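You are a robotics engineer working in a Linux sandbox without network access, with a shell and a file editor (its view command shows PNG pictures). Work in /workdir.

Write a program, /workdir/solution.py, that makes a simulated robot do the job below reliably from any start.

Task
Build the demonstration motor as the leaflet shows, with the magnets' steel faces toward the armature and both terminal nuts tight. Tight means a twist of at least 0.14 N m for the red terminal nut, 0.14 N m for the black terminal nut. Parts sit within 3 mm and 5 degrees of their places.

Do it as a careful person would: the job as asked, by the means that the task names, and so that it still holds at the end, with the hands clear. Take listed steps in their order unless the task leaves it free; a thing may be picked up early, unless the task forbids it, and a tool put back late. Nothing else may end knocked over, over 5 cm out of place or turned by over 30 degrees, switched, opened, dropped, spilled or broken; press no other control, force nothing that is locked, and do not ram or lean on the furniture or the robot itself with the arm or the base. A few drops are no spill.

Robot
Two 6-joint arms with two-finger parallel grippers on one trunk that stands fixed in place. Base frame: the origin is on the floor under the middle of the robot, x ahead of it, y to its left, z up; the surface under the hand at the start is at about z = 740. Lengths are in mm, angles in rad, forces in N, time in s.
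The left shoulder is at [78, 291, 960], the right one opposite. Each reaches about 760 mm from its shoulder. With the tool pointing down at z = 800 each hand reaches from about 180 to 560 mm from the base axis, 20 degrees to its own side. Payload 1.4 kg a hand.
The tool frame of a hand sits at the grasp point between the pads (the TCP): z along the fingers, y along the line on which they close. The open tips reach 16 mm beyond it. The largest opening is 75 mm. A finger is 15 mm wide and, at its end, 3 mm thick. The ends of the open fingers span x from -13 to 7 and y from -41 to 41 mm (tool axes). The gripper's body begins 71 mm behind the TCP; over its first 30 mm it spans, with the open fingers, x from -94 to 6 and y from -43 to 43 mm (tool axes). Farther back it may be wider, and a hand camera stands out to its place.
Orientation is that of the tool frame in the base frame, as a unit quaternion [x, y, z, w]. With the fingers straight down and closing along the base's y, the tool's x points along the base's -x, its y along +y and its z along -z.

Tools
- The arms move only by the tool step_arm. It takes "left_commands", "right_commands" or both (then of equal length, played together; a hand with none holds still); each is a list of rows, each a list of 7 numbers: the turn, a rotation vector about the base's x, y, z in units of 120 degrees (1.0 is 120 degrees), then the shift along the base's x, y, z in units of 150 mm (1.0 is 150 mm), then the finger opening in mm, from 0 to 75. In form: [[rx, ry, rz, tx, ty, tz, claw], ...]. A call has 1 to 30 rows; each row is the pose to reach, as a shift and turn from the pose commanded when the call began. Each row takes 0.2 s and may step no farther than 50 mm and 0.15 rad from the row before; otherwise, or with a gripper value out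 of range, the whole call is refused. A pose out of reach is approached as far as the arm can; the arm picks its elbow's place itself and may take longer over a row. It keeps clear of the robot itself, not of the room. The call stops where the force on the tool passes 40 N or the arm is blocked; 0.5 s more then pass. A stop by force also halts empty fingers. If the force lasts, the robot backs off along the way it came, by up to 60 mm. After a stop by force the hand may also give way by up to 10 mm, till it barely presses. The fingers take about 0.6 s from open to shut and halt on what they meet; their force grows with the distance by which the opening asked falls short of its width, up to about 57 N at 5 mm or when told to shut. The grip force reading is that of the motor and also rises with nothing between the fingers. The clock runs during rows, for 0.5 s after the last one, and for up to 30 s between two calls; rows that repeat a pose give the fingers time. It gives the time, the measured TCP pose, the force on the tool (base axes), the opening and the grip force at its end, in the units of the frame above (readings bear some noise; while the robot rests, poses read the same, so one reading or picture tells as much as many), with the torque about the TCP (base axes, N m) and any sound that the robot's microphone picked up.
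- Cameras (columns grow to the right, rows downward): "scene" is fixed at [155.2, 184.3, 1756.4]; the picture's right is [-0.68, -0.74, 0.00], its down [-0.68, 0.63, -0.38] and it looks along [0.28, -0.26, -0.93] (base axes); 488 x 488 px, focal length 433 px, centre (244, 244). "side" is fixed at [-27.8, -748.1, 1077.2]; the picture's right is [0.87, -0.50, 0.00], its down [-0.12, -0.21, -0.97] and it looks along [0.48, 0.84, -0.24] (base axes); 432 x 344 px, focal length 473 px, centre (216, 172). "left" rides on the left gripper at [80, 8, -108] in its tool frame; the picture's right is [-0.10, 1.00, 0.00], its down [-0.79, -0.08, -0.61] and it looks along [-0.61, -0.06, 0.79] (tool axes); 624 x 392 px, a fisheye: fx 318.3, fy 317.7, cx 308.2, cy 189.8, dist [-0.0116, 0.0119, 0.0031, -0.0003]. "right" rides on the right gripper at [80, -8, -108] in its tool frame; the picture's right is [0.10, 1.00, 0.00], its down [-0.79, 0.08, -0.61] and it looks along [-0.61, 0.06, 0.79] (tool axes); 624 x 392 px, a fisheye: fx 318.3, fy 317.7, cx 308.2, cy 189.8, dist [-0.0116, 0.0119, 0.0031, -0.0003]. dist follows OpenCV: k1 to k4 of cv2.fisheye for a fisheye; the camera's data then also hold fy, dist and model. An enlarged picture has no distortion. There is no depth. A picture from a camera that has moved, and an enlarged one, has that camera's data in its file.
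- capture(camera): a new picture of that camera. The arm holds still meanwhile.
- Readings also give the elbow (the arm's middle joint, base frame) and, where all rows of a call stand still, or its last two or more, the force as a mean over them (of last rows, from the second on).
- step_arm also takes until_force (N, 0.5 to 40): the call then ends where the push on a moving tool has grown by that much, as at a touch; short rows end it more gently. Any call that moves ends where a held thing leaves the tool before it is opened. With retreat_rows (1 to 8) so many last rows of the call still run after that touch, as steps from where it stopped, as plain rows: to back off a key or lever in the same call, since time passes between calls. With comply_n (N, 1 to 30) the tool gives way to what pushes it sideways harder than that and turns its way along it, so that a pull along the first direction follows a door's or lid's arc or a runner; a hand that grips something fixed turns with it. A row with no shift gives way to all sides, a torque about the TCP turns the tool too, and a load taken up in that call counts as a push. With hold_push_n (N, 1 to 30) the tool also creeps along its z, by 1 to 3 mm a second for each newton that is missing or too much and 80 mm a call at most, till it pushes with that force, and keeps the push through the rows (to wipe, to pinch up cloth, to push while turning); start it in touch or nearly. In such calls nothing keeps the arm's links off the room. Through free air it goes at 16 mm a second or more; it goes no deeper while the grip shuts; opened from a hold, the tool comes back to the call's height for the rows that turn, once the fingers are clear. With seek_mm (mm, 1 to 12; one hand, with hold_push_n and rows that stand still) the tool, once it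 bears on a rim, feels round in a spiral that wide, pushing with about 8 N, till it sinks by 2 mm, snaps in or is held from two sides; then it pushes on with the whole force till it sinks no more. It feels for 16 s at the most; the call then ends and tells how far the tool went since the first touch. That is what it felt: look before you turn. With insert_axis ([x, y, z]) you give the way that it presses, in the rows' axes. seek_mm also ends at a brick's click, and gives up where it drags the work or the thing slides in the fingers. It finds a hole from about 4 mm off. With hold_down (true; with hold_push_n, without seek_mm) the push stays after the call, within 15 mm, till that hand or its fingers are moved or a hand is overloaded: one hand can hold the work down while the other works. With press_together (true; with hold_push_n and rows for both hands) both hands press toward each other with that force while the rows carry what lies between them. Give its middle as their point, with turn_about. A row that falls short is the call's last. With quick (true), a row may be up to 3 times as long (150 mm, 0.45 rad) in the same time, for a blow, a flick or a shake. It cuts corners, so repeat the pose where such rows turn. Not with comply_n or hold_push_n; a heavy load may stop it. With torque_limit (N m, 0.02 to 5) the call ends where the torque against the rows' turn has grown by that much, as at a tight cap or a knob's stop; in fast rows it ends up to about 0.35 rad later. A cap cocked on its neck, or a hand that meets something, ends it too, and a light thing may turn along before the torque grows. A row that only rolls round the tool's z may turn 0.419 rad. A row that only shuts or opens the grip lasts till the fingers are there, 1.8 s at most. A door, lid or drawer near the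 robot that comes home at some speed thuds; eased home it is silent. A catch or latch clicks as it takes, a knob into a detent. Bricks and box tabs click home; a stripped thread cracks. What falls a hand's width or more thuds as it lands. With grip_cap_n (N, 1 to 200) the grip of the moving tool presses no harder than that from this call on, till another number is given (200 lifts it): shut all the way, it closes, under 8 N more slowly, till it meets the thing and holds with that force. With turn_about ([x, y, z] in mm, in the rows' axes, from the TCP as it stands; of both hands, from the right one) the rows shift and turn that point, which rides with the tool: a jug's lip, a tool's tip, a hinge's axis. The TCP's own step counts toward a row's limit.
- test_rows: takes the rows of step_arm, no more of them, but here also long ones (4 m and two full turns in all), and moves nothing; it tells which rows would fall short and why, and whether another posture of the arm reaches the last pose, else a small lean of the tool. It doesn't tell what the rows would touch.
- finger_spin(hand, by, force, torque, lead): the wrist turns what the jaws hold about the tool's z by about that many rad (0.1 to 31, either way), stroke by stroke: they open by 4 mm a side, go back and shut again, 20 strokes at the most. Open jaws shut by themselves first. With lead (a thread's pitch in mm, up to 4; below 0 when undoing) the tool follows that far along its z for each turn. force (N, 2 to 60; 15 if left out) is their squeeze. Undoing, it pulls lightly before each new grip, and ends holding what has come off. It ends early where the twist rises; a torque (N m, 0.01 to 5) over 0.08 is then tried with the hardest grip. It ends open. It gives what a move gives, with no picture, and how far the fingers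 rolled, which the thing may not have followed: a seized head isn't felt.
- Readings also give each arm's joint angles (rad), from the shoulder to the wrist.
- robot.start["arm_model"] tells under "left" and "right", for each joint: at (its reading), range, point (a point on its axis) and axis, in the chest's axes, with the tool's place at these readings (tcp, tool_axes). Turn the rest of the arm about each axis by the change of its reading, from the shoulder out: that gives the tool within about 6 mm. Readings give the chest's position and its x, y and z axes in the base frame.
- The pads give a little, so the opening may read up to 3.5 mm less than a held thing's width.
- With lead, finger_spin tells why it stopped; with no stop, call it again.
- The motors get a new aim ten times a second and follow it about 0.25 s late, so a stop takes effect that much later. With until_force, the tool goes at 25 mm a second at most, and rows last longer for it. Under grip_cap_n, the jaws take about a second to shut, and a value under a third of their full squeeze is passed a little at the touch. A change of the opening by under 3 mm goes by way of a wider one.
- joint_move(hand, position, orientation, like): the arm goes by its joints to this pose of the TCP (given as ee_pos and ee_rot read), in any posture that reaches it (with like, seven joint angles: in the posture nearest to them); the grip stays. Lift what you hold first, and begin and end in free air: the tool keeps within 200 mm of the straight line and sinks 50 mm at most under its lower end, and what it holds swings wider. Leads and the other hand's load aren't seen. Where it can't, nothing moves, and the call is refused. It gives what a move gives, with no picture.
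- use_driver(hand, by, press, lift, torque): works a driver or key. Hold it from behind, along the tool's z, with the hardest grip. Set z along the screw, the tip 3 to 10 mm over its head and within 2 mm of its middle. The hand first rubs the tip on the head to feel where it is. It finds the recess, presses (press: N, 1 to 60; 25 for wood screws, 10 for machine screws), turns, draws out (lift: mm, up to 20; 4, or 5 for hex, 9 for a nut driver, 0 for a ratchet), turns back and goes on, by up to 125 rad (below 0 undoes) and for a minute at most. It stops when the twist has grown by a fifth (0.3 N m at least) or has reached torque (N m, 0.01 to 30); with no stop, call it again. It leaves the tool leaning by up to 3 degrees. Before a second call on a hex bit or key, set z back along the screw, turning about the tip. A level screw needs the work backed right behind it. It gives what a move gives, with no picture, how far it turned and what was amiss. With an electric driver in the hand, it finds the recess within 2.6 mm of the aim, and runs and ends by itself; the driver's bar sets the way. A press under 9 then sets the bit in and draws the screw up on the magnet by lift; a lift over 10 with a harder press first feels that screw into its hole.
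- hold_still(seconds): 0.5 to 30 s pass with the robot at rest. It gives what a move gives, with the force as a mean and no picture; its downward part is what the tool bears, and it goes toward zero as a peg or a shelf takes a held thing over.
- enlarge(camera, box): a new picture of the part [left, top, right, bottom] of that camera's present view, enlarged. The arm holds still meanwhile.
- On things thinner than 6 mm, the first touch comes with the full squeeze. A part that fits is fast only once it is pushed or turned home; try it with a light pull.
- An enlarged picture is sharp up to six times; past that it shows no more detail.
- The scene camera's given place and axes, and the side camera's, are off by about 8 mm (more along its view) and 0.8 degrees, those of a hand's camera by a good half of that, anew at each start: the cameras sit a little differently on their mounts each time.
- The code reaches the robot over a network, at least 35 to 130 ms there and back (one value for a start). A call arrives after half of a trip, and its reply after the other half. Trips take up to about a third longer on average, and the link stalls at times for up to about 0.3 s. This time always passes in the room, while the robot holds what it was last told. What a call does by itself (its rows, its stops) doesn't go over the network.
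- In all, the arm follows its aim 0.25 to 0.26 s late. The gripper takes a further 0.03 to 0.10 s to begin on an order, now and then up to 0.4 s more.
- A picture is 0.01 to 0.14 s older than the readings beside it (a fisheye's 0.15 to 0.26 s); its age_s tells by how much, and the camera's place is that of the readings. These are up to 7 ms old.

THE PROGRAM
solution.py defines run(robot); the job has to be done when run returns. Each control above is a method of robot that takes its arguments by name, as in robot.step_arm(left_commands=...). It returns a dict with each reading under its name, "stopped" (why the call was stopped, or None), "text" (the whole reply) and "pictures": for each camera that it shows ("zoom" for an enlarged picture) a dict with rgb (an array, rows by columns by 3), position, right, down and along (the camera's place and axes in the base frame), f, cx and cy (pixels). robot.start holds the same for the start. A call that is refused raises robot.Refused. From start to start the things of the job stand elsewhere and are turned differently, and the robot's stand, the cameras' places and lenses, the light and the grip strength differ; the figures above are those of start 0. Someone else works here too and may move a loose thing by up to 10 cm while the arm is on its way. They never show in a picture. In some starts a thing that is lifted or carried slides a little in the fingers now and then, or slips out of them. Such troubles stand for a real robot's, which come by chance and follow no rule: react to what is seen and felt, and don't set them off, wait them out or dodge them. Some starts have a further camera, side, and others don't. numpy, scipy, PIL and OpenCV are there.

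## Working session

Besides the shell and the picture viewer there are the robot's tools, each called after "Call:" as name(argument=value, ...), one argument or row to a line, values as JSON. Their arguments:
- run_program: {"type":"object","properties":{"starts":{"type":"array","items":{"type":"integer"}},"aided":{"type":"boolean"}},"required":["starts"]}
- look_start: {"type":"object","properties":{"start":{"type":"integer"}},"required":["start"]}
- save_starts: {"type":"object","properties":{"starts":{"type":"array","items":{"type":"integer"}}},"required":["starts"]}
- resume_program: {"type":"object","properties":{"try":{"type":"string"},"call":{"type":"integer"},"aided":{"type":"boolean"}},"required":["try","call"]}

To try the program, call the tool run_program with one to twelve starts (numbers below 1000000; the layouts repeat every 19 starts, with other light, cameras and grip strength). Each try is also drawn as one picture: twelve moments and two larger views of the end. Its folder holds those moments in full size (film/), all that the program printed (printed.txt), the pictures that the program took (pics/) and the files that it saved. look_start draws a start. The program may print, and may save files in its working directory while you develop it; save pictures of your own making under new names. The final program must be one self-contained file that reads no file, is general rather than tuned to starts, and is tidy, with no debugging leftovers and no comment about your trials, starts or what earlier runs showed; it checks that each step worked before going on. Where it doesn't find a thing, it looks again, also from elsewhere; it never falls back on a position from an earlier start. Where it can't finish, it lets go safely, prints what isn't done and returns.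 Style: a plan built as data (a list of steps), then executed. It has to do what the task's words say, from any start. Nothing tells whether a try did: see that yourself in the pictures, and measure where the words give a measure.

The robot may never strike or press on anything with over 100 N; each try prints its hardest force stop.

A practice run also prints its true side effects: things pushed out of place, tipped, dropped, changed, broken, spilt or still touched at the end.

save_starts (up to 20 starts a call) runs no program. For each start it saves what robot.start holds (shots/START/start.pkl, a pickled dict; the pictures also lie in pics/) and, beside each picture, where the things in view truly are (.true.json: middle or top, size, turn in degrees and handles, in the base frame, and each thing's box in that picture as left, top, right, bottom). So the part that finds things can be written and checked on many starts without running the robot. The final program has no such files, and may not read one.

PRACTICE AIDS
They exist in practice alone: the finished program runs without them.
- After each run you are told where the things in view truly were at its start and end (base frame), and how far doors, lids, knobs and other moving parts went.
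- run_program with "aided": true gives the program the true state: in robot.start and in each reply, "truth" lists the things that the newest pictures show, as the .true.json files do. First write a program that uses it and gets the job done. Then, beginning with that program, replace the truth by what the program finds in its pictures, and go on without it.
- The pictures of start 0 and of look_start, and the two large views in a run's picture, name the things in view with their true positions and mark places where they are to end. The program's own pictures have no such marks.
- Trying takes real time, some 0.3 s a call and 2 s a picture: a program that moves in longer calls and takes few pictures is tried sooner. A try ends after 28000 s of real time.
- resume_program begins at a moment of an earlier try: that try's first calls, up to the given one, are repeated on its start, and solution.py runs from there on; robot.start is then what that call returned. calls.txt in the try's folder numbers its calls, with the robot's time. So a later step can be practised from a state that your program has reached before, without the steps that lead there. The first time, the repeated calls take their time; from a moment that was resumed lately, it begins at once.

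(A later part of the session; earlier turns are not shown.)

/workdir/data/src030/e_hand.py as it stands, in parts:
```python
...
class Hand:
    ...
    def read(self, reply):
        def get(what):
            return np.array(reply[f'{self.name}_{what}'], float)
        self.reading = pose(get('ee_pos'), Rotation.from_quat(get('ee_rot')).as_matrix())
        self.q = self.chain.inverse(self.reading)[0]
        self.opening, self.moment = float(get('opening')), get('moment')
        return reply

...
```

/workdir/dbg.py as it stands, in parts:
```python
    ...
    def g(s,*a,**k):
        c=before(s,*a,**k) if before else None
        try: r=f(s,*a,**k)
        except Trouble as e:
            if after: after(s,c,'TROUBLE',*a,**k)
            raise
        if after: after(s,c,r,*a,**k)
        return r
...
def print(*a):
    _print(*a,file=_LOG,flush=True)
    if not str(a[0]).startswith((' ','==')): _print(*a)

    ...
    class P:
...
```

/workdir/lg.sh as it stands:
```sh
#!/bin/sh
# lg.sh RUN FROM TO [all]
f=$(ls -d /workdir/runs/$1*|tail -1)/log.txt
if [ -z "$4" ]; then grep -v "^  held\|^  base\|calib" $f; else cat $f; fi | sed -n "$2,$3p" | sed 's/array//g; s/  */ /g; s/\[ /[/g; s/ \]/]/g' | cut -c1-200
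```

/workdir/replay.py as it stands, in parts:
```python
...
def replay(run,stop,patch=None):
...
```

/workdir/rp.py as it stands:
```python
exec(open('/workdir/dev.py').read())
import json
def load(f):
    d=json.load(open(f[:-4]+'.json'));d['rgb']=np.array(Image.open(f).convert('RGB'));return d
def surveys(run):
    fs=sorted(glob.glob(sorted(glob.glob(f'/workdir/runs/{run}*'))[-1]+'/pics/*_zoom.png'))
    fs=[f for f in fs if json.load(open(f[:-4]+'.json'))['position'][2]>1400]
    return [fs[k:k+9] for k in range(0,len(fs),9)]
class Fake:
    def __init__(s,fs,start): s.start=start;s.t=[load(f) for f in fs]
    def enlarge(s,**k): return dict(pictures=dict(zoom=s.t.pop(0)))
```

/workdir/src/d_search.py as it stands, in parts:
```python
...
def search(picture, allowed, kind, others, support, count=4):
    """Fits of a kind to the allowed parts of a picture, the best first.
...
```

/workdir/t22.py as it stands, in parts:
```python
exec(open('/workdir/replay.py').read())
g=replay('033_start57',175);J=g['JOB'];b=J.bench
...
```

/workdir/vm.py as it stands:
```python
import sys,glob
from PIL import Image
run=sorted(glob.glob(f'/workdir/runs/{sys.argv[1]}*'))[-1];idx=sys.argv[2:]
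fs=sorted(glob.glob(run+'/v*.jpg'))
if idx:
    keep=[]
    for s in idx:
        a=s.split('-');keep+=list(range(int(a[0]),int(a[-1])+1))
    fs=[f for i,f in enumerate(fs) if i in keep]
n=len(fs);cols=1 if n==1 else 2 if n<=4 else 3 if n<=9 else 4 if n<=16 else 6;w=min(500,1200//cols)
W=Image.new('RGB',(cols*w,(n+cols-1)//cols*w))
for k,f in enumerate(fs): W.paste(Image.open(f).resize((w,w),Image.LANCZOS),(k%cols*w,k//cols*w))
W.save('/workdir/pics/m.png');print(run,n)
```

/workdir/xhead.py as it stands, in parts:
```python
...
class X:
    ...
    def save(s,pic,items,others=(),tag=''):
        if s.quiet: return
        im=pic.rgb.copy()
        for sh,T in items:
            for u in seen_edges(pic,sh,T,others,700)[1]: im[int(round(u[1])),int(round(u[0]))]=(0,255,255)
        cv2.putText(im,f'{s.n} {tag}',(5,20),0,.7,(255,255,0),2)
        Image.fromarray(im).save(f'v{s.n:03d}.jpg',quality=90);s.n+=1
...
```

```bash
cd /workdir && cat r2.py; python3 r2.py 033_start53 244 300 right | cut -c1-220; ls runs/ | tail -15
```

```text
import pickle,sys,glob,numpy as np
np.set_printoptions(precision=1,suppress=True,linewidth=170)
h=open(sorted(glob.glob(f'runs/{sys.argv[1]}*'))[-1]+'/replies.pkl','rb');pickle.load(h);a,b,s=int(sys.argv[2]),int(sys.argv[3]),sys.argv[4]
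n=0
while n<b:
    name,r=pickle.load(h)
    if isinstance(r,str): continue
    n+=1
    if n>=a and name=='step_arm': print(n,r['time'],r[s+'_ee_pos'],r[s+'_force'],r[s+'_opening'],r[s+'_grasp_force'],r['stopped'])
245 535.3 [663.1, -316.9, 807.5] [-0.4, -0.1, 1.1] 51.8 0.1 None
246 537.4 [662.0, -317.8, 790.2] [-0.2, 0.5, 0.2] 51.8 0.0 None
247 539.2 [660.5, -317.8, 778.9] [0.4, -0.3, 0.8] 51.8 0.1 None
248 541.0 [661.0, -318.2, 778.5] [-1.0, -0.5, 0.4] 35.6 52.9 None
249 543.0 [652.9, -318.6, 795.8] [0.4, -0.3, -1.4] 35.6 53.0 None
252 548.5 [312.9, -8.9, 859.6] [0.9, -0.4, -2.0] 35.6 53.2 None
254 551.8 [309.6, -1.9, 829.9] [0.6, -2.1, 12.5] 35.6 53.2 None
255 553.4 [308.7, -0.0, 829.4] [-0.5, -1.4, 17.2] 35.6 53.1 None
256 555.8 [306.6, 5.5, 825.5] [-1.7, -4.9, 28.2] 35.6 53.0 None
258 557.7 [294.8, 0.7, 821.3] [0.2, 0.3, 0.5] 35.6 53.3 stopped in row 2 (right hand): the force on the tool passed its limit at 59 N (the readings are from after the stop) (hand on the robot's body); the commanded pose 
259 559.2 [300.0, -0.6, 847.5] [-1.6, -2.2, -1.5] 35.6 53.1 None
262 564.5 [515.3, -19.6, 802.2] [-1.7, 0.3, -1.7] 35.6 53.4 None
264 566.7 [516.0, -19.1, 795.9] [-1.0, 0.6, -0.4] 35.6 52.9 None
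265 568.5 [508.4, -22.1, 785.7] [1.6, 0.6, -2.0] 35.6 52.8 None
266 569.9 [508.6, -21.8, 785.7] [0.0, 0.5, -1.3] 35.6 52.9 None
267 572.1 [517.0, -18.0, 786.4] [0.0, 0.7, -0.7] 51.7 0.0 None
268 574.6 [527.9, -13.4, 825.4] [0.4, 0.2, -0.7] 51.7 0.1 None
270 581.6 [189.7, -317.6, 938.0] [0.3, 0.2, 0.2] 51.7 0.1 None
282 596.4 [523.5, -8.4, 834.8] [1.0, 0.0, 0.7] 51.7 0.1 None
284 599.4 [524.0, -6.7, 816.1] [-0.1, 0.3, 0.4] 51.7 0.0 None
285 601.7 [523.9, -3.6, 813.5] [1.9, 0.6, 4.9] 51.7 0.5 None
286 604.1 [528.4, 2.4, 811.8] [1.5, 2.2, 6.7] 51.7 0.1 None
287 606.8 [527.1, 2.6, 810.0] [1.7, 0.9, 4.9] 0.0 41.1 None
288 609.2 [538.1, 9.1, 816.8] [-1.3, -0.6, 0.4] 10.2 0.0 None
289 610.9 [536.8, 8.3, 849.9] [0.2, 0.1, -1.8] 10.2 0.1 None
291 617.6 [190.0, -318.0, 937.8] [0.3, 0.8, 0.5] 10.2 0.0 None
029_start27
029_start30
029_start33
033_start49
033_start50
033_start51
033_start52
033_start53
033_start54
033_start55
033_start56
033_start57
033_start58
033_start59
033_start60
```

```bash
cd /workdir && ls runs/033_start53 | grep -v "^v" | head; sed -n 255,262p runs/033_start53/calls.txt | cut -c1-400; grep -h "travel lag" runs/033_start*/log.txt | wc -l;  for r in runs/033_start*; do echo $r $(grep -c "travel lag" $r/log.txt) $(grep -c STOP $r/log.txt); done; python3 - <<'E'
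import pickle
h=open('runs/033_start53/replies.pkl','rb');pickle.load(h);n=0
while n<262:
    name,r=pickle.load(h)
    if isinstance(r,str): continue
    n+=1
    if n in(251,258,): print(n,name,r['text'][:1500]);print(r.keys())
E
```

```text
calls.txt
film
film.png
fits.pkl
log.txt
pics
printed.txt
replies.pkl
solution.py
255 553.4 s step_arm
256 555.8 s step_arm
257 556.0 s enlarge
258 557.7 s step_arm
259 559.2 s step_arm
260 559.5 s enlarge
261 560.7 s test_rows
262 564.5 s step_arm
16
runs/033_start49 1 2
runs/033_start50 1 4
runs/033_start51 0 0
runs/033_start52 1 4
runs/033_start53 8 5
runs/033_start54 1 3
runs/033_start55 2 5
runs/033_start56 0 0
runs/033_start57 0 1
runs/033_start58 0 0
runs/033_start59 1 6
runs/033_start60 1 2
251 test_rows every row is in reach
dict_keys(['stopped', 'text', 'every row is in reach', 'pictures'])
258 step_arm time: 557.7
left_ee_pos: [191.6, 331.6, 934.3]
left_ee_rot: [-0.683, 0.73, -0.006, 0.021]
left_force: [-0.4, -0.6, -0.3]
left_moment: [0.01, -0.01, -0.01]
left_opening: 51.4
left_grasp_force: 0.1
left_joint angles: [-0.515, -0.506, 0.0, 2.379, 1.225, 1.567, 0.99]
left_elbow: [-33.6, 245.5, 1188.8]
right_ee_pos: [294.8, 0.7, 821.3]
right_ee_rot: [-0.245, 0.922, 0.068, 0.292]
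right_force: [0.2, 0.3, 0.5]
right_moment: [-0.05, 0.07, 0.05]
right_opening: 35.6
right_grasp_force: 53.3
right_joint angles: [0.984, 0.307, 0.0, 2.22, 0.063, 1.848, 0.389]
right_elbow: [114.2, -217.3, 1213.1]
right joints allow a turn about the tool's z of: [0.0, -2.618]
chest position: [-0.2, -0.1, 960.0]
chest axes: [[1.0, 0.0, 0.0], [0.0, 1.0, 0.0], [0.0, 0.0, 1.0]]
stops so far: 1, the hardest at 59 N
stopped in row 2 (right hand): the force on the tool passed its limit at 59 N (the readings are from after the stop) (hand on the robot's body); the commanded pose is now the measured one
dict_keys(['stopped', 'text', 'time', 'left_ee_pos', 'left_ee_rot', 'left_force', 'left_moment', 'left_opening', 'left_grasp_force', 'left_joint angles', 'left_elbow', 'right_ee_pos', 'right_ee_rot', 'right_force', 'right_moment', 'right_opening', 'right_grasp_force', 'right_joint angles', 'right_elbow', "right joints allow a turn about the tool's z of", 'chest position', 'chest axes', 'stops so far', 'stopped in row 2 (right hand)', 'pictures'])
```

```bash
cd /workdir && cat replay.py; python3 vm.py 033_start53 58 60 61 62 >/dev/null; echo ok
```

```text
# exec this, then: replay('028_start44', stop_call, current=False) -> namespace with JOB
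exec(open('/workdir/rp.py').read())
class Stop(BaseException): pass
class Replay:
    class Refused(Exception): pass
    def __init__(s,r,stop):
        s.h=open(r+'/replies.pkl','rb');s.start=pickle.load(s.h);s.z=sorted(glob.glob(r+'/pics/*_zoom.png'),key=lambda f:int(os.path.basename(f).split('_')[0]));s.n=0;s.stop=stop
    def __getattr__(s,name):
        def call(**k):
            if s.n>=s.stop: raise Stop()
            try: n,r=pickle.load(s.h)
            except EOFError: raise Stop()
            if n!=name: print('DIVERGED at',s.n,n,name);raise Stop()
            if isinstance(r,str): raise s.Refused(r)
            s.n+=1;s.last=(k,r)
            if n=='enlarge': r['pictures']['zoom']['rgb']=np.array(Image.open(s.z.pop(0)).convert('RGB'))
            return r
        return call
def replay(run,stop,patch=None):
    r=sorted(glob.glob(f'/workdir/runs/{run}*'))[-1];os.makedirs('/tmp/rp',exist_ok=True);os.chdir('/tmp/rp')
    g={};exec(compile(open(r+'/solution.py').read(),'sol','exec'),g)
    if patch: patch(g)
    R=Replay(r,stop);g['R']=R
    try: g['run'](R)
    except Stop as e:
        tb=e.__traceback__;g['frames']={}
        while tb: g['frames'][tb.tb_frame.f_code.co_name]=tb.tb_frame.f_locals;tb=tb.tb_next
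    os.chdir('/workdir');return g
ok
```

View /workdir/pics/m.png

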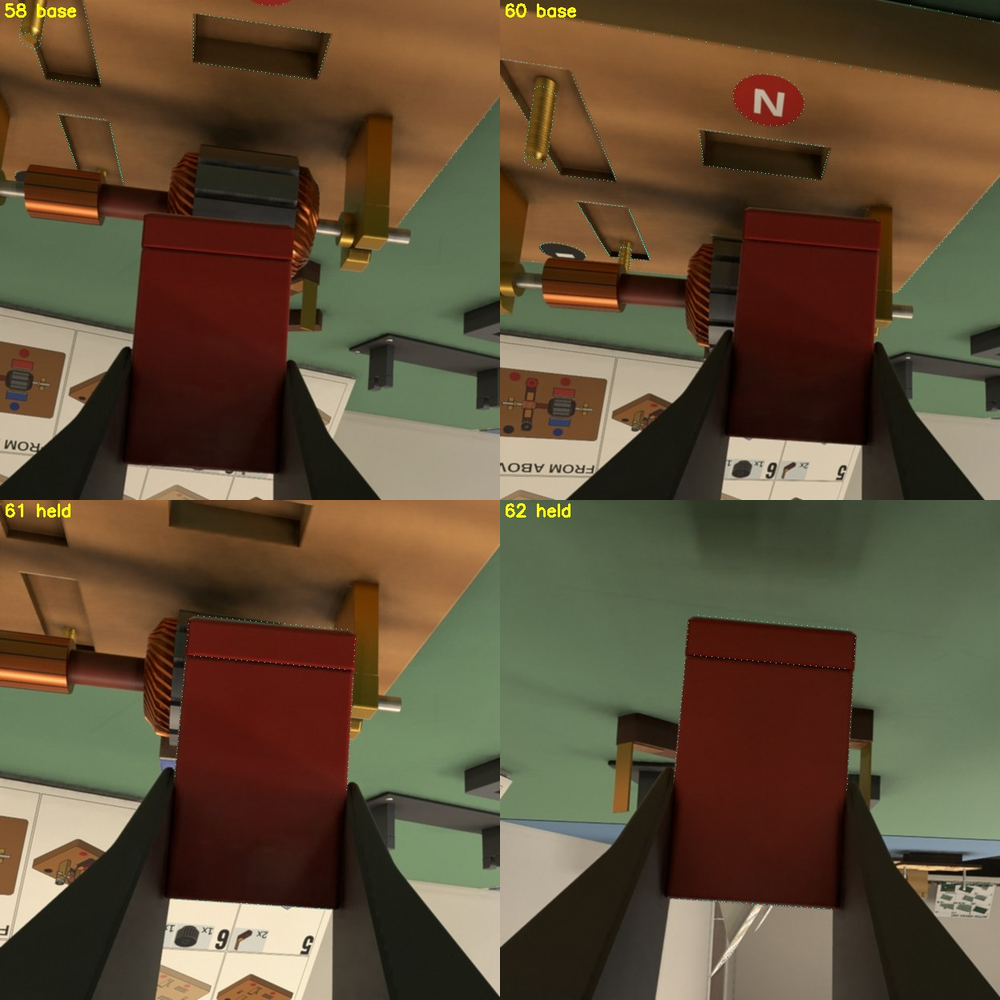

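```bash
cd /workdir && for r in runs/033_start*; do echo "## $r"; grep -h "travel lag\|STOP" $r/log.txt | cut -c1-110; done
```

```text
## runs/033_start49
  travel lag [-1.7  4.  -9.5]
  STOP stopped in row 7 (left hand): the torque grew by the amount asked; the commanded pose is now the measur
  STOP stopped in row 3 (right hand): the torque grew by the amount asked; the commanded pose is now the measu
## runs/033_start50
  STOP stopped in row 9 (left hand): the held thing left the tool; the commanded pose is now the measured one
  travel lag [ -0.1   4.4 -11.7]
  STOP stopped in row 3 (right hand): the torque grew by the amount asked; the commanded pose is now the measu
  STOP stopped in row 3 (left hand): the torque grew by the amount asked; the commanded pose is now the measur
  STOP stopped in row 5 (right hand): the torque grew by the amount asked; the commanded pose is now the measu
## runs/033_start51
## runs/033_start52
  travel lag [ -2.    4.6 -12.3]
  STOP stopped in row 7 (right hand): the torque grew by the amount asked; the commanded pose is now the measu
  STOP stopped in row 5 (right hand): the torque grew by the amount asked; the commanded pose is now the measu
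  STOP stopped in row 12 (right hand): the torque grew by the amount asked; the commanded pose is now the meas
  STOP stopped in row 4 (right hand): the torque grew by the amount asked; the commanded pose is now the measu
## runs/033_start53
  STOP stopped in row 9 (left hand): the held thing left the tool; the commanded pose is now the measured one
  STOP stopped in row 6 (left hand): the held thing left the tool; the commanded pose is now the measured one
  travel lag [-2.7  1.1 -9.8]
  travel lag [-2.6 -5.  -9.1]
  STOP stopped in row 2 (right hand): the force on the tool passed its limit at 59 N (the readings are from af
  travel lag [12.8  5.8  1.2]
  travel lag [10.9  3.1  1.3]
  travel lag [13.1  5.4  1. ]
  travel lag [10.3  3.4  2.9]
  travel lag [11.9  4.4 -2.6]
  travel lag [ 7.7  4.1 -5.7]
  STOP stopped in row 3 (right hand): the torque grew by the amount asked; the commanded pose is now the measu
  STOP stopped in row 3 (left hand): the torque grew by the amount asked; the commanded pose is now the measur
## runs/033_start54
  travel lag [-2.8  4.  -9.7]
  STOP stopped in row 5 (left hand): the torque grew by the amount asked; the commanded pose is now the measur
  STOP stopped in row 8 (right hand): the torque grew by the amount asked; the commanded pose is now the measu
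  STOP stopped in row 5 (left hand): the torque grew by the amount asked; the commanded pose is now the measur
## runs/033_start55
  STOP stopped in row 6 (left hand): the held thing left the tool; the commanded pose is now the measured one
  travel lag [ -4.3   3.8 -11.8]
  STOP stopped in row 11 (left hand): the held thing left the tool; the commanded pose is now the measured one
  travel lag [-6.2 -1.5 -7.3]
  STOP stopped in row 8 (right hand): the held thing left the tool; the commanded pose is now the measured one
  STOP stopped in row 12 (right hand): the torque grew by the amount asked; the commanded pose is now the meas
  STOP stopped in row 4 (right hand): the torque grew by the amount asked; the commanded pose is now the measu
## runs/033_start56
## runs/033_start57
  STOP stopped in row 9 (left hand): the held thing left the tool; the commanded pose is now the measured one
## runs/033_start58
## runs/033_start59
  travel lag [ -2.4   4.3 -12.3]
  STOP stopped in row 4 (right hand): the torque grew by the amount asked; the commanded pose is now the measu
  STOP stopped in row 4 (right hand): the torque grew by the amount asked; the commanded pose is now the measu
  STOP stopped in row 11 (right hand): the torque grew by the amount asked; the commanded pose is now the meas
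  STOP stopped in row 3 (right hand): the held thing left the tool; the commanded pose is now the measured one
  STOP stopped in row 12 (right hand): the torque grew by the amount asked; the commanded pose is now the meas
  STOP stopped in row 7 (right hand): the torque grew by the amount asked; the commanded pose is now the measu
## runs/033_start60
  travel lag [ -0.4   5.7 -14.3]
  STOP stopped in row 5 (right hand): the torque grew by the amount asked; the commanded pose is now the measu
  STOP stopped in row 3 (right hand): the torque grew by the amount asked; the commanded pose is now the measu
```

```bash
cd /workdir && cat > t23.py <<'E'
exec(open('/workdir/replay.py').read())
import io,contextlib
lags=[]
def patch(g):
    H=g['Hand'];f=H.travel
    def tr(s,*a,**k):
        f(s,*a,**k);lags.append((s.name,g['R'].n,bool(g['JOB'].load),(s.reading-s.aim)[:3,3],np.degrees(g['turn_of'](s.reading[:3,:3]@s.aim[:3,:3].T)),s.reading[:3,3]))
    H.travel=tr
with contextlib.redirect_stdout(io.StringIO()): g=replay('033_start53',256,patch)
np.set_printoptions(precision=1,suppress=True,linewidth=170)
h=g['JOB'].hands[1];P=g['apply'](h.tool,g['gripper'](0,36));G=g['gripper'](0,36)
for k in np.argsort(P[:,0])[:8]: print(G[k],P[k])
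print(h.tool)
for l in lags: print(l[0][0],*l[1:])
E
time python3 t23.py; cat start0/pics/000_side.json | head -c 300
```

```text
[  97.   22. -135.] [142.7 -25.5 869. ]
[  97.    0. -135.] [151.6 -45.6 868.2]
[  81.   22. -135.] [153.7 -21.  879.7]
[  97.  -22. -135.] [160.5 -65.7 867.4]
[  97.   22. -103.] [161.9 -16.  845.3]
[  81.    0. -135.] [162.7 -41.1 878.9]
[  65.   22. -135.] [164.8 -16.6 890.4]
[  97.    0. -103.] [170.8 -36.1 844.4]
[[ -0.7  -0.4   0.6 299.5]
 [ -0.3   0.9   0.3  21.5]
 [ -0.7   0.   -0.7 832.8]
 [  0.    0.    0.    1. ]]
l 2 False [-0.2  0.4  0.9] [-0.1  0.4 -0.3] [186.4 332.8 936.4]
r 4 False [ 1.9 -1.5  0.5] [-0.3 -0.   0.3] [ 188.5 -334.1  936. ]
l 15 False [ 1.9 -0.7  3.4] [-0.3 -0.4  0.3] [472.6 -21.  871. ]
l 18 False [ 0.6  2.5 -4.7] [0.4 0.5 0.6] [515.  -16.5 859.6]
l 21 False [-1.4 -1.5 -0.7] [-0.1  0.1 -0.4] [491.9 -71.3 870.3]
l 24 False [ 1.8 -0.4  1.6] [-0.1 -0.5  0.1] [399.1  26.7 861.4]
l 27 False [ 0.2 -1.5  0.6] [-0.4  0.1 -0.5] [194.9 335.6 933.8]
r 29 False [-0.9 -1.   1.5] [ 0.2  0.2 -0.4] [477.6 -76.3 867.7]
r 32 False [-1.6  0.1 -3.9] [-0.3  0.3  0.5] [482.  -65.2 867.1]
r 35 False [ 0.7 -1.2 -0.3] [ 0.1  0.  -0.5] [ 513.3 -113.1  868.9]
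r 38 False [ 1.  -0.2  1.7] [ 0.3 -0.1 -0. ] [ 419.5 -129.5  862.1]
r 41 False [-0.1 -0.7  0.6] [-0.  0.  0.] [ 176.8 -324.1  937.4]
l 52 False [-1.7  0.4  1.4] [-0.2 -0.   0.4] [354.8  44.  840.4]
l 61 True [-2.8  0.8 -5. ] [0.5 0.8 0.1] [338.5 134.8 810. ]
l 69 False [2.1 0.4 0.7] [ 0.3 -0.4 -0.2] [194.3 334.5 933.6]
r 71 False [ 1.3 -1.   2.5] [-0.1 -0.1 -0.2] [557.1 -54.7 814.6]
r 83 False [2.2 0.3 0.3] [ 0.1 -0.6  0.3] [ 179.1 -323.1  937.1]
l 86 False [-0.7  1.3  1.6] [-0.1  0.1  0.4] [469.  268.1 834.9]
l 95 True [-0.4  1.8 -0.5] [ 0.1  0.  -0.2] [367.4 -73.7 834.4]
l 108 False [-1.9 -0.3 -4.2] [0.1 0.8 0.4] [468.  328.2 828.9]
l 117 True [-2.7  1.8 -4. ] [ 0.6  0.8 -0.2] [327.5  49.2 827.5]
l 130 False [-0.4 -0.5  2. ] [ 0.2 -0.  -0.1] [582.8 330.2 834.4]
l 143 False [ 2.7  2.6 -0.1] [ 0.2  0.1 -0.2] [194.9 336.7 932.8]
l 155 False [-0.5  1.8  1.3] [ 0.  -0.2  0.5] [506.4 222.7 831. ]
l 160 False [2.3 2.7 0.4] [-0.1  0.3 -0.6] [194.5 336.8 933.3]
l 171 False [1.4 1.4 0.9] [ 0.2 -0.1  0.4] [477.5 206.5 860.1]
l 175 False [2.3 0.8 2.3] [ 0.4 -0.9  0.1] [522.  230.  815.1]
l 185 False [-0.5 -0.8  2.3] [-0.5 -0.1 -0.4] [191.7 333.3 935.2]
l 197 False [-0.8  1.5  3. ] [ 0.2 -0.1  0.5] [511.9 225.8 817.7]
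l 206 True [-2.7  1.1 -9.8] [ 0.7  1.4 -0.5] [341.6   4.8 830.4]
l 219 False [-2.2  0.4 -1.3] [ 0.2  0.6 -0. ] [337.  132.4 835.1]
l 228 True [ 1.7  1.8 -3.5] [ 0.6 -1.  -0.5] [383.4  31.6 864. ]
l 240 False [-0.7 -2.7  1.9] [-0.4  0.4 -0.7] [191.5 331.4 934.8]
r 243 False [0.6 0.1 3.6] [ 0.3 -0.   0.2] [ 663.5 -317.2  829.1]
r 252 True [-2.6 -5.  -9.1] [-1.6  1.9  0.8] [312.9  -8.9 859.6]
{"position": [-27.8, -748.1, 1077.2], "right": [0.8668, -0.4987, 0.0], "down": [-0.1192, -0.2072, -0.971], "along": [0.4843, 0.8416, -0.239], "f": 472.6, "cx": 216.0, "cy": 172.0, "age_s": 0.042}
real	1m41.386s
user	2m38.582s
sys	0m1.232s
```

View /workdir/runs/033_start53/film.png

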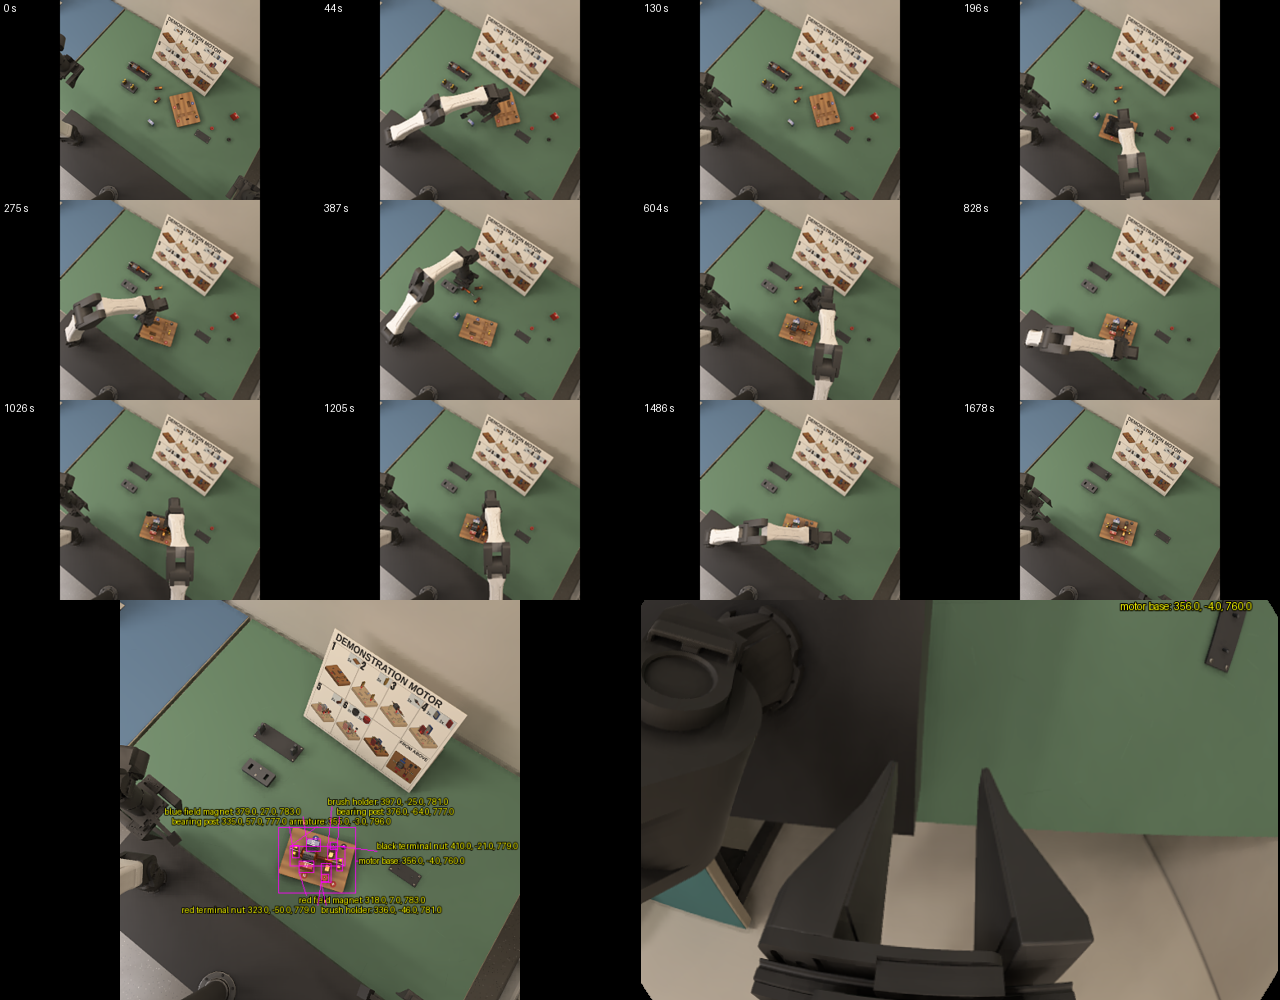

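```bash
cd /workdir && python3 - <<'E'
import json,numpy as np,cv2
from PIL import Image
out=[]
for cam in('scene','side'):
    d=json.load(open(f'start0/pics/000_{cam}.json'));im=np.array(Image.open(f'shots/1000/pics/000_{cam}.png').convert('RGB')) if 0 else np.array(Image.open(f'start0/pics/000_{cam}.png').convert('RGB'))
    im=cv2.resize(im,None,fx=1.6,fy=1.6,interpolation=cv2.INTER_CUBIC);im=np.clip(im*1.5,0,255).astype(np.uint8)
    def px(p):
        v=np.array(p,float)-d['position'];z=v@d['along'];return (int(1.6*(d['cx']+d['f']*(v@d['right'])/z)),int(1.6*(d['cy']+d['f']*(v@d['down'])/z)))
    for (x,z),c in(((140,890),(255,0,0)),((160,890),(0,255,0)),((160,740),(0,255,255))):
        for y in range(-400,401,25): cv2.circle(im,px((x,y,z)),2,c,-1)
    out.append(im)
H=max(i.shape[0] for i in out);Image.fromarray(np.hstack([np.pad(i,((0,H-i.shape[0]),(0,0),(0,0))) for i in out])).save('pics/m.png')
E
```

```text
(no output)
```

View /workdir/pics/m.png

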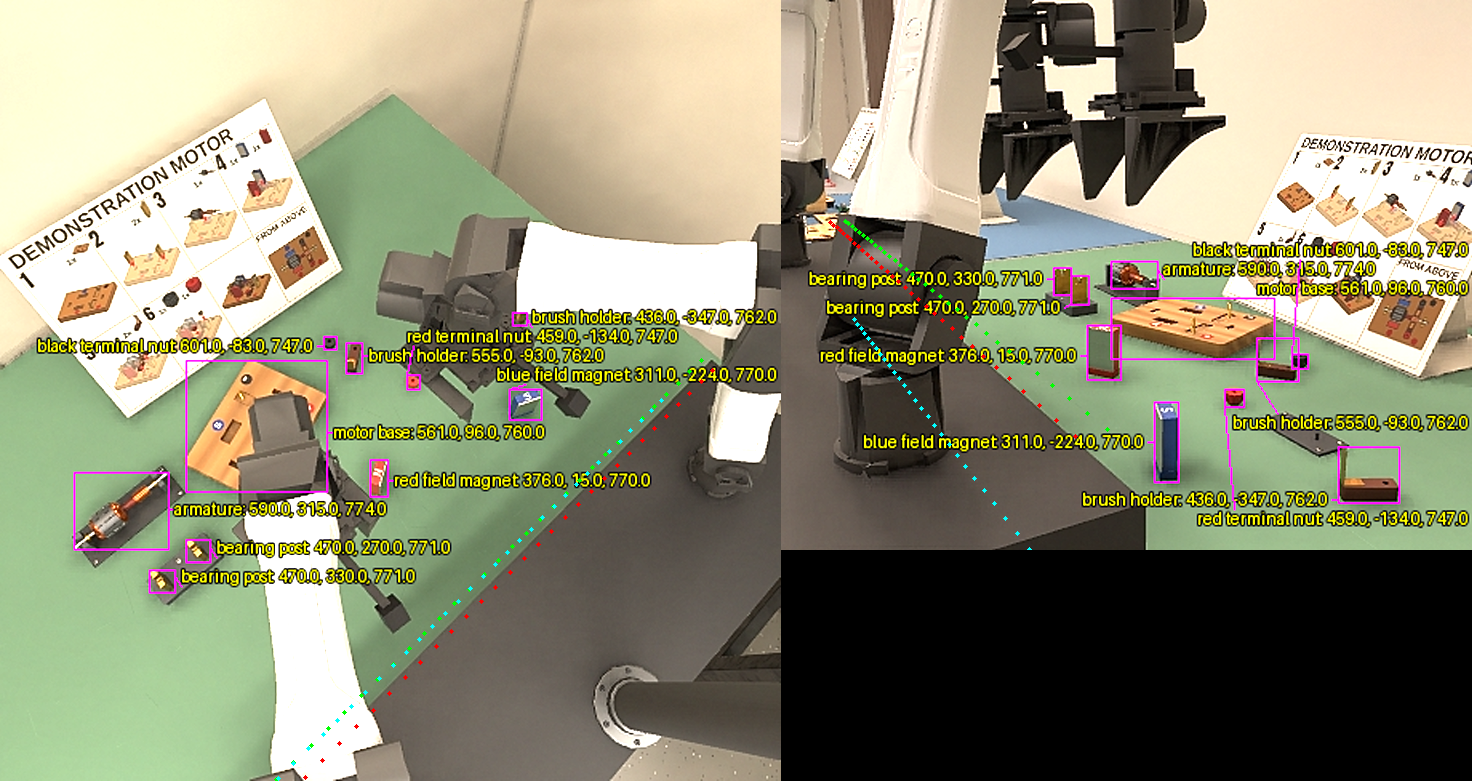

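```bash
cd /workdir && grep -h "down err" runs/033_start*/log.txt | python3 -c "
import sys,re,numpy as np
v=[np.array([float(x) for x in re.findall(r'-?\d+\.\d*',l)]) for l in sys.stdin]
print(len(v),sorted(round(float(np.linalg.norm(x)),1) for x in v)[-12:])"; for r in 50 52 54 59; do echo "## $r"; ./lg.sh 033_start$r 1 999 | grep -n "not down" ; done; ./lg.sh 033_start50 1 999 | awk '/screw the black nut tight on the minus stud c/,/screw the red nut tight on the plus stud c/' | grep -v "st[0-9]* True" | cut -c1-150 | head -70
```

```text
50 [4.7, 4.8, 5.0, 5.2, 5.2, 5.3, 5.8, 5.8, 5.9, 6.1, 21.4, 32.0]
## 50
130:screw the black nut tight on the minus stud: the black nut is not down on its brush holder
## 52
147:screw the black nut tight on the minus stud: the black nut is not down on its brush holder
243:screw the red nut tight on the plus stud: the red nut is not down on its brush holder
## 54
155:screw the red nut tight on the plus stud: the red nut is not down on its brush holder
## 59
114:screw the black nut tight on the minus stud: the black nut is not down on its brush holder
== screw the black nut tight on the minus stud c366 t808 cpu122
 part v96 w0.00 s0.00 n89 None
screw the black nut tight on the minus stud: the black nut is not where it was
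 survey v97 c383 base (([345.4, -61.7]), 14) ['redt 362,-223', 'blat 604,-135'] wanted []
 part v98 w0.85 s0.87 n89 (([603.6, -135. , 739.8]), ([0.2, 0.2, -0.2, 0. , 0.1, 0.]))
 took black nut right z[0.4 0.1 -0.9] w19.6 op18.3 cost1.5 final True slack[0.7 0. 0.1 -0. -0.3 0.] t848
 ins lean[-8.5 8.5] at[-0.1 -1.5] rot[-1.4 -0.5 0.1] sunk6.1
 ins lean[-8.5 8.5] at[1.7 -2.3] rot[-1.3 -0.4 0.2] sunk5.8
 OFFER black nut [-8.5 8.5] True
 seat v105 w0.76 s0.77 n91 ('black', ([-0.3, 0.1, -0.4, -0. , -0. , 0.2]), True, [np.float64(0.76), np.float64(0.74), np.float64(0.72), np.float64(0.7
 nut v108 w0.71 s0.83 n83 [368.6 -9.3 790.3] tool [369.3 -8.6 837.8] z0.0
 nut v110 w0.55 s0.66 n83 [367.7 -8. 789.8] tool [368.4 -9.6 788.9] z0.0
 STOP stopped in row 3 (right hand): the torque grew by the amount asked; the commanded pose is now the measured one
 st0 False Mz0.03 op19.2 [0.9 -1. -3.] turned 0.0
 nut v112 w0.57 s0.70 n75 [366.8 -6.9 790.6] tool [363. -10.9 781.6] z0.0
 tw 0.06 Mz 0.00 yaw -78.8 [366.8 -5.8 786.1] op18.8
 tw 0.12 Mz 0.01 yaw -82.4 [366.8 -5.6 786.] op18.8
 tw 0.18 Mz 0.07 yaw -85.3 [366.9 -5.6 786.] op18.8
 tw 0.24 Mz 0.06 yaw -89.2 [367.6 -6.2 786.] op18.8
 tw 0.30 Mz 0.09 yaw -92.0 [367.7 -6.4 785.8] op18.8
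 tw 0.36 Mz 0.39 yaw -94.3 [367.9 -6.4 786.] op18.8
 tw 0.42 Mz 0.68 yaw -95.9 [368.1 -6.3 786.] op18.9
 nut v115 w0.66 s0.79 n83 [367.7 -8.3 791.] tool [366.2 -8.5 824.9] z0.0
screw the black nut tight on the minus stud: the black nut is not down on its brush holder
 survey v116 c443 base (([345.3, -61.4]), 14) ['redt 362,-223'] wanted []
 nut v119 w0.59 s0.70 n82 [365.9 -9.7 790.2] tool [366.2 -2.1 836.] z0.0
 nut v121 w0.60 s0.71 n82 [365.8 -8.9 789.4] tool [366.1 -9.8 788.7] z0.0
 nut v123 w0.56 s0.66 n82 [366.9 -8.2 790.8] tool [365.4 -9.6 788.6] z0.0
 nut v125 w0.62 s0.73 n82 [366.8 -8.4 789.8] tool [365.9 -5.8 789.] z0.0
 nut v127 w0.55 s0.65 n82 [367.2 -9.2 788.5] tool [366.6 -8.8 789.5] z0.0
 nut v129 w0.57 s0.68 n82 [367.5 -7.3 790.4] tool [365.2 -10. 789.1] z-2.4
 nut v131 w0.53 s0.63 n82 [366.3 -9.1 789.8] tool [367.6 -7.5 790.2] z-0.4
 nut v133 w0.58 s0.69 n82 [366.6 -9.1 788.1] tool [365.8 -8.9 789.4] z0.0
 nut v135 w0.53 s0.64 n82 [367.6 -8.2 788.4] tool [366.7 -9.3 788.3] z-0.6
 nut v137 w0.55 s0.65 n82 [367.2 -8.6 789.7] tool [367.5 -8.3 788.5] z-1.7
 nut v139 w0.55 s0.66 n82 [367.2 -8.7 789.8] tool [367.9 -7.8 788.9] z-2.7
 STOP stopped in row 3 (left hand): the torque grew by the amount asked; the commanded pose is now the measured one
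 st29 False Mz0.04 op19.0 [1.9 1.3 2.4] turned 38.3
 nut v141 w0.60 s0.72 n82 [366.1 -9.9 790.1] tool [365.1 -8.9 789.6] z-3.4
 tw 0.06 Mz 0.15 yaw -122.7 [365.5 -10.9 788.6] op18.6
 tw 0.12 Mz 0.12 yaw -126.1 [365.1 -11. 788.4] op18.6
 tw 0.18 Mz 0.13 yaw -129.9 [365.2 -10.9 788.6] op18.6
 tw 0.24 Mz 0.13 yaw -133.0 [364.7 -10.9 788.6] op18.6
 tw 0.30 Mz 0.13 yaw -136.2 [364.7 -10.9 788.5] op18.6
 tw 0.36 Mz 0.15 yaw -139.6 [364.6 -10.8 788.4] op18.6
 tw 0.42 Mz 0.18 yaw -142.5 [364.7 -10.7 788.3] op18.6
 tw 0.48 Mz 0.21 yaw -146.1 [364.8 -10.7 788.3] op18.6
 tw 0.54 Mz 0.22 yaw -149.7 [364.8 -10.6 788.3] op18.8
 tw 0.60 Mz 0.29 yaw -152.4 [365. -10.3 788.5] op18.8
 nut v144 w0.58 s0.65 n82 [366. -9.1 791.5] tool [361.5 -9.8 828.2] z-4.3
== screw the red nut tight on the plus stud c567 t1289 cpu142
```

```bash
cd /workdir && ./lg.sh 033_start52 125 147 | cut -c1-120; ./lg.sh 033_start52 220 243 | cut -c1-120;  ./lg.sh 033_start54 138 155 | cut -c1-120;  ./lg.sh 033_start59 98 114 | cut -c1-120
```

```text
 OFFER black nut [-12. 0.] False
 down err [-0.1 -1.6 4.3]
 ins lean[-8.5 -8.5] at[0.9 0.9] rot[0.9 0.2 -0.8] sunk4.9
 ins lean[-8.5 -8.5] at[0.7 1.] rot[0.5 -0.2 -0.] sunk5.0
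 OFFER black nut [-8.5 -8.5] True
 seat v118 w0.71 s0.82 n82 ('black', ([0.1, -0.4, 0.3, -0.8, -0.6, 0.2]), True, [np.float64(0.71), np.float64(0.69), np.
 nut v121 w0.72 s0.83 n82 [340.9 30. 791.5] tool [339.6 29.4 836.6] z0.0
 nut v123 w0.67 s0.74 n82 [341.2 29.9 791.4] tool [340.5 29.9 790.9] z0.0
 STOP stopped in row 7 (right hand): the torque grew by the amount asked; the commanded pose is now the measured one
 st0 False Mz-0.01 op19.3 [0.4 -0.5 -2.2] turned 0.0
 nut v125 w0.68 s0.75 n82 [341.4 30. 791.9] tool [340.5 26.8 785.] z0.0
 tw 0.06 Mz 0.06 yaw -29.3 [342.4 29.3 787.8] op18.9
 tw 0.12 Mz -0.01 yaw -32.4 [341.8 29.5 788.1] op18.9
 tw 0.18 Mz 0.02 yaw -36.0 [341.9 29.3 788.1] op18.9
 tw 0.24 Mz 0.04 yaw -39.3 [341.7 29.3 787.9] op18.9
 tw 0.30 Mz 0.03 yaw -42.7 [341.8 29. 787.7] op18.9
 tw 0.36 Mz -0.04 yaw -45.9 [341.4 29.3 788.] op18.7
 tw 0.42 Mz 0.03 yaw -49.7 [342.7 28.8 788.4] op18.7
 tw 0.48 Mz 0.06 yaw -52.9 [342.2 28.8 788.] op18.7
 tw 0.54 Mz 0.24 yaw -55.3 [342.1 29. 788.] op18.5
 tw 0.60 Mz 0.45 yaw -57.5 [342.7 28.6 788.4] op18.6
 nut v128 w0.71 s0.82 n82 [341.2 28.9 791.4] tool [340.5 26.3 827.2] z0.0
screw the black nut tight on the minus stud: the black nut is not down on its brush holder
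 tw 0.24 Mz 0.03 yaw -173.5 [407.8 -30.4 788.4] op18.7
 tw 0.30 Mz 0.02 yaw -176.8 [407.8 -30.2 788.5] op18.7
 tw 0.36 Mz -0.02 yaw 179.9 [408. -30.3 788.4] op18.7
 tw 0.42 Mz 0.04 yaw 176.3 [408. -30.2 788.7] op18.7
 tw 0.48 Mz 0.06 yaw 173.1 [408. -30.3 788.5] op18.7
 tw 0.54 Mz 0.03 yaw 169.7 [408. -30.2 788.4] op18.7
 tw 0.60 Mz 0.03 yaw 166.1 [408. -30. 788.2] op18.7
 tw 0.66 Mz 0.00 yaw 163.1 [408. -29.9 788.2] op18.7
 tw 0.72 Mz 0.04 yaw 159.5 [407.9 -29.9 788.2] op18.7
 tw 0.78 Mz 0.01 yaw 155.5 [407. -29.6 788.] op18.7
 tw 0.84 Mz 0.02 yaw 152.3 [408. -29.9 788.3] op18.7
 tw 0.90 Mz 0.01 yaw 148.9 [407.8 -29.6 788.3] op18.7
 tw 0.96 Mz 0.03 yaw 145.3 [407.7 -29.6 788.2] op18.6
 tw 1.02 Mz 0.08 yaw 141.6 [407.9 -29.8 788.2] op18.6
 tw 1.08 Mz 0.02 yaw 138.6 [408. -29.6 788.] op18.6
 tw 1.14 Mz 0.04 yaw 135.2 [407.9 -29.6 788.] op18.6
 tw 1.20 Mz 0.04 yaw 131.7 [407.9 -29.3 787.9] op18.6
 tw 1.26 Mz 0.04 yaw 128.3 [407.9 -29.3 787.9] op18.6
 tw 1.32 Mz 0.10 yaw 125.0 [408. -29.1 787.9] op18.6
 tw 1.38 Mz 0.16 yaw 122.1 [408. -29.1 788.] op18.7
 tw 1.44 Mz 0.34 yaw 119.4 [408.1 -29.3 788.] op18.7
 tw 1.50 Mz 0.45 yaw 116.4 [408. -29.4 788.2] op18.8
 nut v175 w0.71 s0.80 n83 [407.8 -29.8 791.1] tool [406.2 -29. 829.3] z-0.4
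screw the red nut tight on the plus stud: the red nut is not down on its brush holder
 nut v129 w0.53 s0.90 n82 [294.1 37.2 791.4] tool [292.8 34.1 783.4] z0.0
 tw 0.06 Mz -0.58 yaw -24.7 [293. 36.7 786.6] op20.0
 tw 0.12 Mz -0.43 yaw -27.2 [292.6 37. 786.6] op19.2
 tw 0.18 Mz -0.22 yaw -29.8 [292.5 37.4 786.4] op18.7
 tw 0.24 Mz -0.09 yaw -32.4 [292.4 37.5 786.4] op18.6
 tw 0.30 Mz -0.04 yaw -35.8 [292.4 37.3 786.2] op18.6
 tw 0.36 Mz -0.01 yaw -38.9 [291.6 38. 786.1] op18.6
 tw 0.42 Mz 0.01 yaw -42.3 [292.6 37.7 786.2] op18.6
 tw 0.48 Mz 0.02 yaw -45.3 [293. 37.5 786.] op18.5
 tw 0.54 Mz 0.06 yaw -49.1 [292. 37.8 785.8] op18.5
 tw 0.60 Mz 0.04 yaw -52.3 [293.4 37.5 786.] op18.5
 tw 0.66 Mz 0.00 yaw -55.7 [293.4 37.7 786.2] op18.5
 tw 0.72 Mz 0.05 yaw -59.5 [293.5 37.5 786.1] op18.5
 tw 0.78 Mz 0.08 yaw -61.8 [293.6 37.6 786.] op18.5
 tw 0.84 Mz 0.21 yaw -64.8 [293.6 37.8 786.5] op18.4
 tw 0.90 Mz 0.54 yaw -66.7 [293.5 37.7 786.1] op18.5
 nut v132 w0.76 s0.86 n82 [294.5 34.8 791.9] tool [291.9 33.8 826.7] z0.0
screw the red nut tight on the plus stud: the red nut is not down on its brush holder
 OFFER black nut [12. 0.] True
 seat v97 w0.65 s0.69 n82 ('black', ([-0.6, -0.1, -0.5, 0.5, 0.1, 0.1]), True, [np.float64(0.64), np.float64(0.65), np.f
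 nut v100 w0.75 s0.85 n82 [341.9 -34.5 791.1] tool [341.7 -36.3 837.8] z0.0
 nut v102 w0.69 s0.75 n83 [341.5 -34.5 790.3] tool [341.7 -34.7 790.7] z0.0
 STOP stopped in row 4 (right hand): the torque grew by the amount asked; the commanded pose is now the measured one
 st0 False Mz0.04 op19.0 [0.4 -1.4 -3.1] turned 0.0
 nut v104 w0.69 s0.73 n83 [340.9 -33.9 790.9] tool [340.3 -37. 783.7] z0.0
 tw 0.06 Mz -0.03 yaw -46.5 [339.8 -32.8 786.6] op18.9
 tw 0.12 Mz 0.05 yaw -49.8 [340. -32.9 786.6] op18.9
 tw 0.18 Mz 0.05 yaw -53.2 [340.2 -33. 786.7] op18.9
 tw 0.24 Mz 0.01 yaw -56.8 [340.5 -33.4 786.7] op18.9
 tw 0.30 Mz 0.13 yaw -59.4 [340.8 -33.6 786.7] op19.0
 tw 0.36 Mz 0.32 yaw -61.9 [340.7 -33.4 786.7] op19.0
 tw 0.42 Mz 0.19 yaw -65.5 [340.5 -33.2 786.6] op19.0
 tw 0.48 Mz 0.36 yaw -68.2 [340.8 -32.8 786.8] op19.0
 nut v107 w0.71 s0.81 n82 [341.1 -34.5 791.3] tool [341.5 -30.5 829.1] z0.0
screw the black nut tight on the minus stud: the black nut is not down on its brush holder
```

```bash
cd /workdir && for r in 49 50 52 53 54 55 59 60; do grep "   st[0-9]" runs/033_start$r/log.txt | python3 -c "
import sys,re,numpy as np
out=[];cur=[]
for l in sys.stdin:
    n=int(re.search(r'st(\d+)',l)[1]);z=float(re.search(r'\[(.*)\]',l)[1].split()[2])
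    if n==0 and cur: out.append(cur);cur=[]
    cur.append(z)
out.append(cur)
for c in out: print($r,len(c),c[:7],'min %.1f max %.1f'%(min(c),max(c)),c[-2:])
"; done; for r in 49 50 52 53 54 55 59 60; do grep -B2 "^  nut.*tool \[.* 8[23]" runs/033_start$r/log.txt | grep "   tw" | tail -4 | cut -c1-90 | awk 'NR%2==0'; done
```

```text
49 30 [-0.9, -1.6, -1.2, -0.1, 1.2, 0.8, 0.8] min -1.6 max 2.0 [0.7, 1.0]
49 25 [-2.9, 0.2, -0.0, -2.3, 0.7, -0.9, -0.8] min -3.8 max 1.4 [-3.4, -3.8]
50 1 [-3.0] min -3.0 max -3.0 [-3.0]
50 30 [-1.2, -0.6, -1.0, -2.2, -0.3, -2.0, 1.4] min -2.2 max 2.4 [-0.3, 2.4]
50 25 [-1.2, -2.6, -2.3, -1.6, -1.5, -0.3, -0.9] min -3.0 max 0.1 [-1.1, -0.5]
52 1 [-2.2] min -2.2 max -2.2 [-2.2]
52 29 [-1.7, -0.9, -1.7, -2.5, -1.4, 0.6, -1.1] min -2.5 max 2.9 [2.6, -0.7]
52 2 [-1.6, -2.0] min -2.0 max -1.6 [-1.6, -2.0]
52 22 [-1.8, -2.2, -1.4, -1.1, 1.6, 2.8, 0.8] min -2.2 max 2.8 [1.2, 0.7]
53 30 [-0.3, -2.0, -1.9, -0.1, -1.5, -1.7, -0.1] min -3.2 max 0.2 [-1.1, -2.6]
53 25 [-0.4, -0.6, -1.2, -0.1, -0.7, 0.5, -1.9] min -2.4 max 1.6 [-0.8, -2.4]
54 25 [-3.3, -1.1, -1.7, -2.7, -1.7, 1.2, -2.3] min -3.3 max 1.2 [-1.6, -1.0]
54 1 [-3.6] min -3.6 max -3.6 [-3.6]
54 48 [-2.0, -1.8, -0.4, 0.1, -0.5, -2.1, -0.5] min -2.1 max 0.6 [0.0, -0.8]
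55 25 [-0.9, -1.1, 0.4, -0.6, 0.2, -0.4, 0.7] min -1.1 max 1.2 [-0.1, 0.4]
55 25 [-3.2, -0.6, -1.5, -1.9, 0.1, 0.5, -0.1] min -3.2 max 0.7 [0.2, 0.1]
59 1 [-3.1] min -3.1 max -3.1 [-3.1]
59 30 [-2.4, -2.5, -2.1, 1.0, 0.8, -0.1, 2.4] min -2.5 max 3.1 [0.9, -0.2]
59 1 [-3.2] min -3.2 max -3.2 [-3.2]
59 23 [-2.9, -1.4, 0.4, -1.7, 0.0, -0.6, 0.0] min -2.9 max 1.0 [-0.1, 0.1]
60 25 [-2.3, -2.7, -1.5, -0.0, 0.0, 1.2, 0.6] min -2.7 max 1.2 [-0.4, -0.3]
60 25 [-3.0, -1.8, -1.2, -2.1, -1.4, -0.8, -0.5] min -3.0 max 0.6 [-2.1, -0.1]
```

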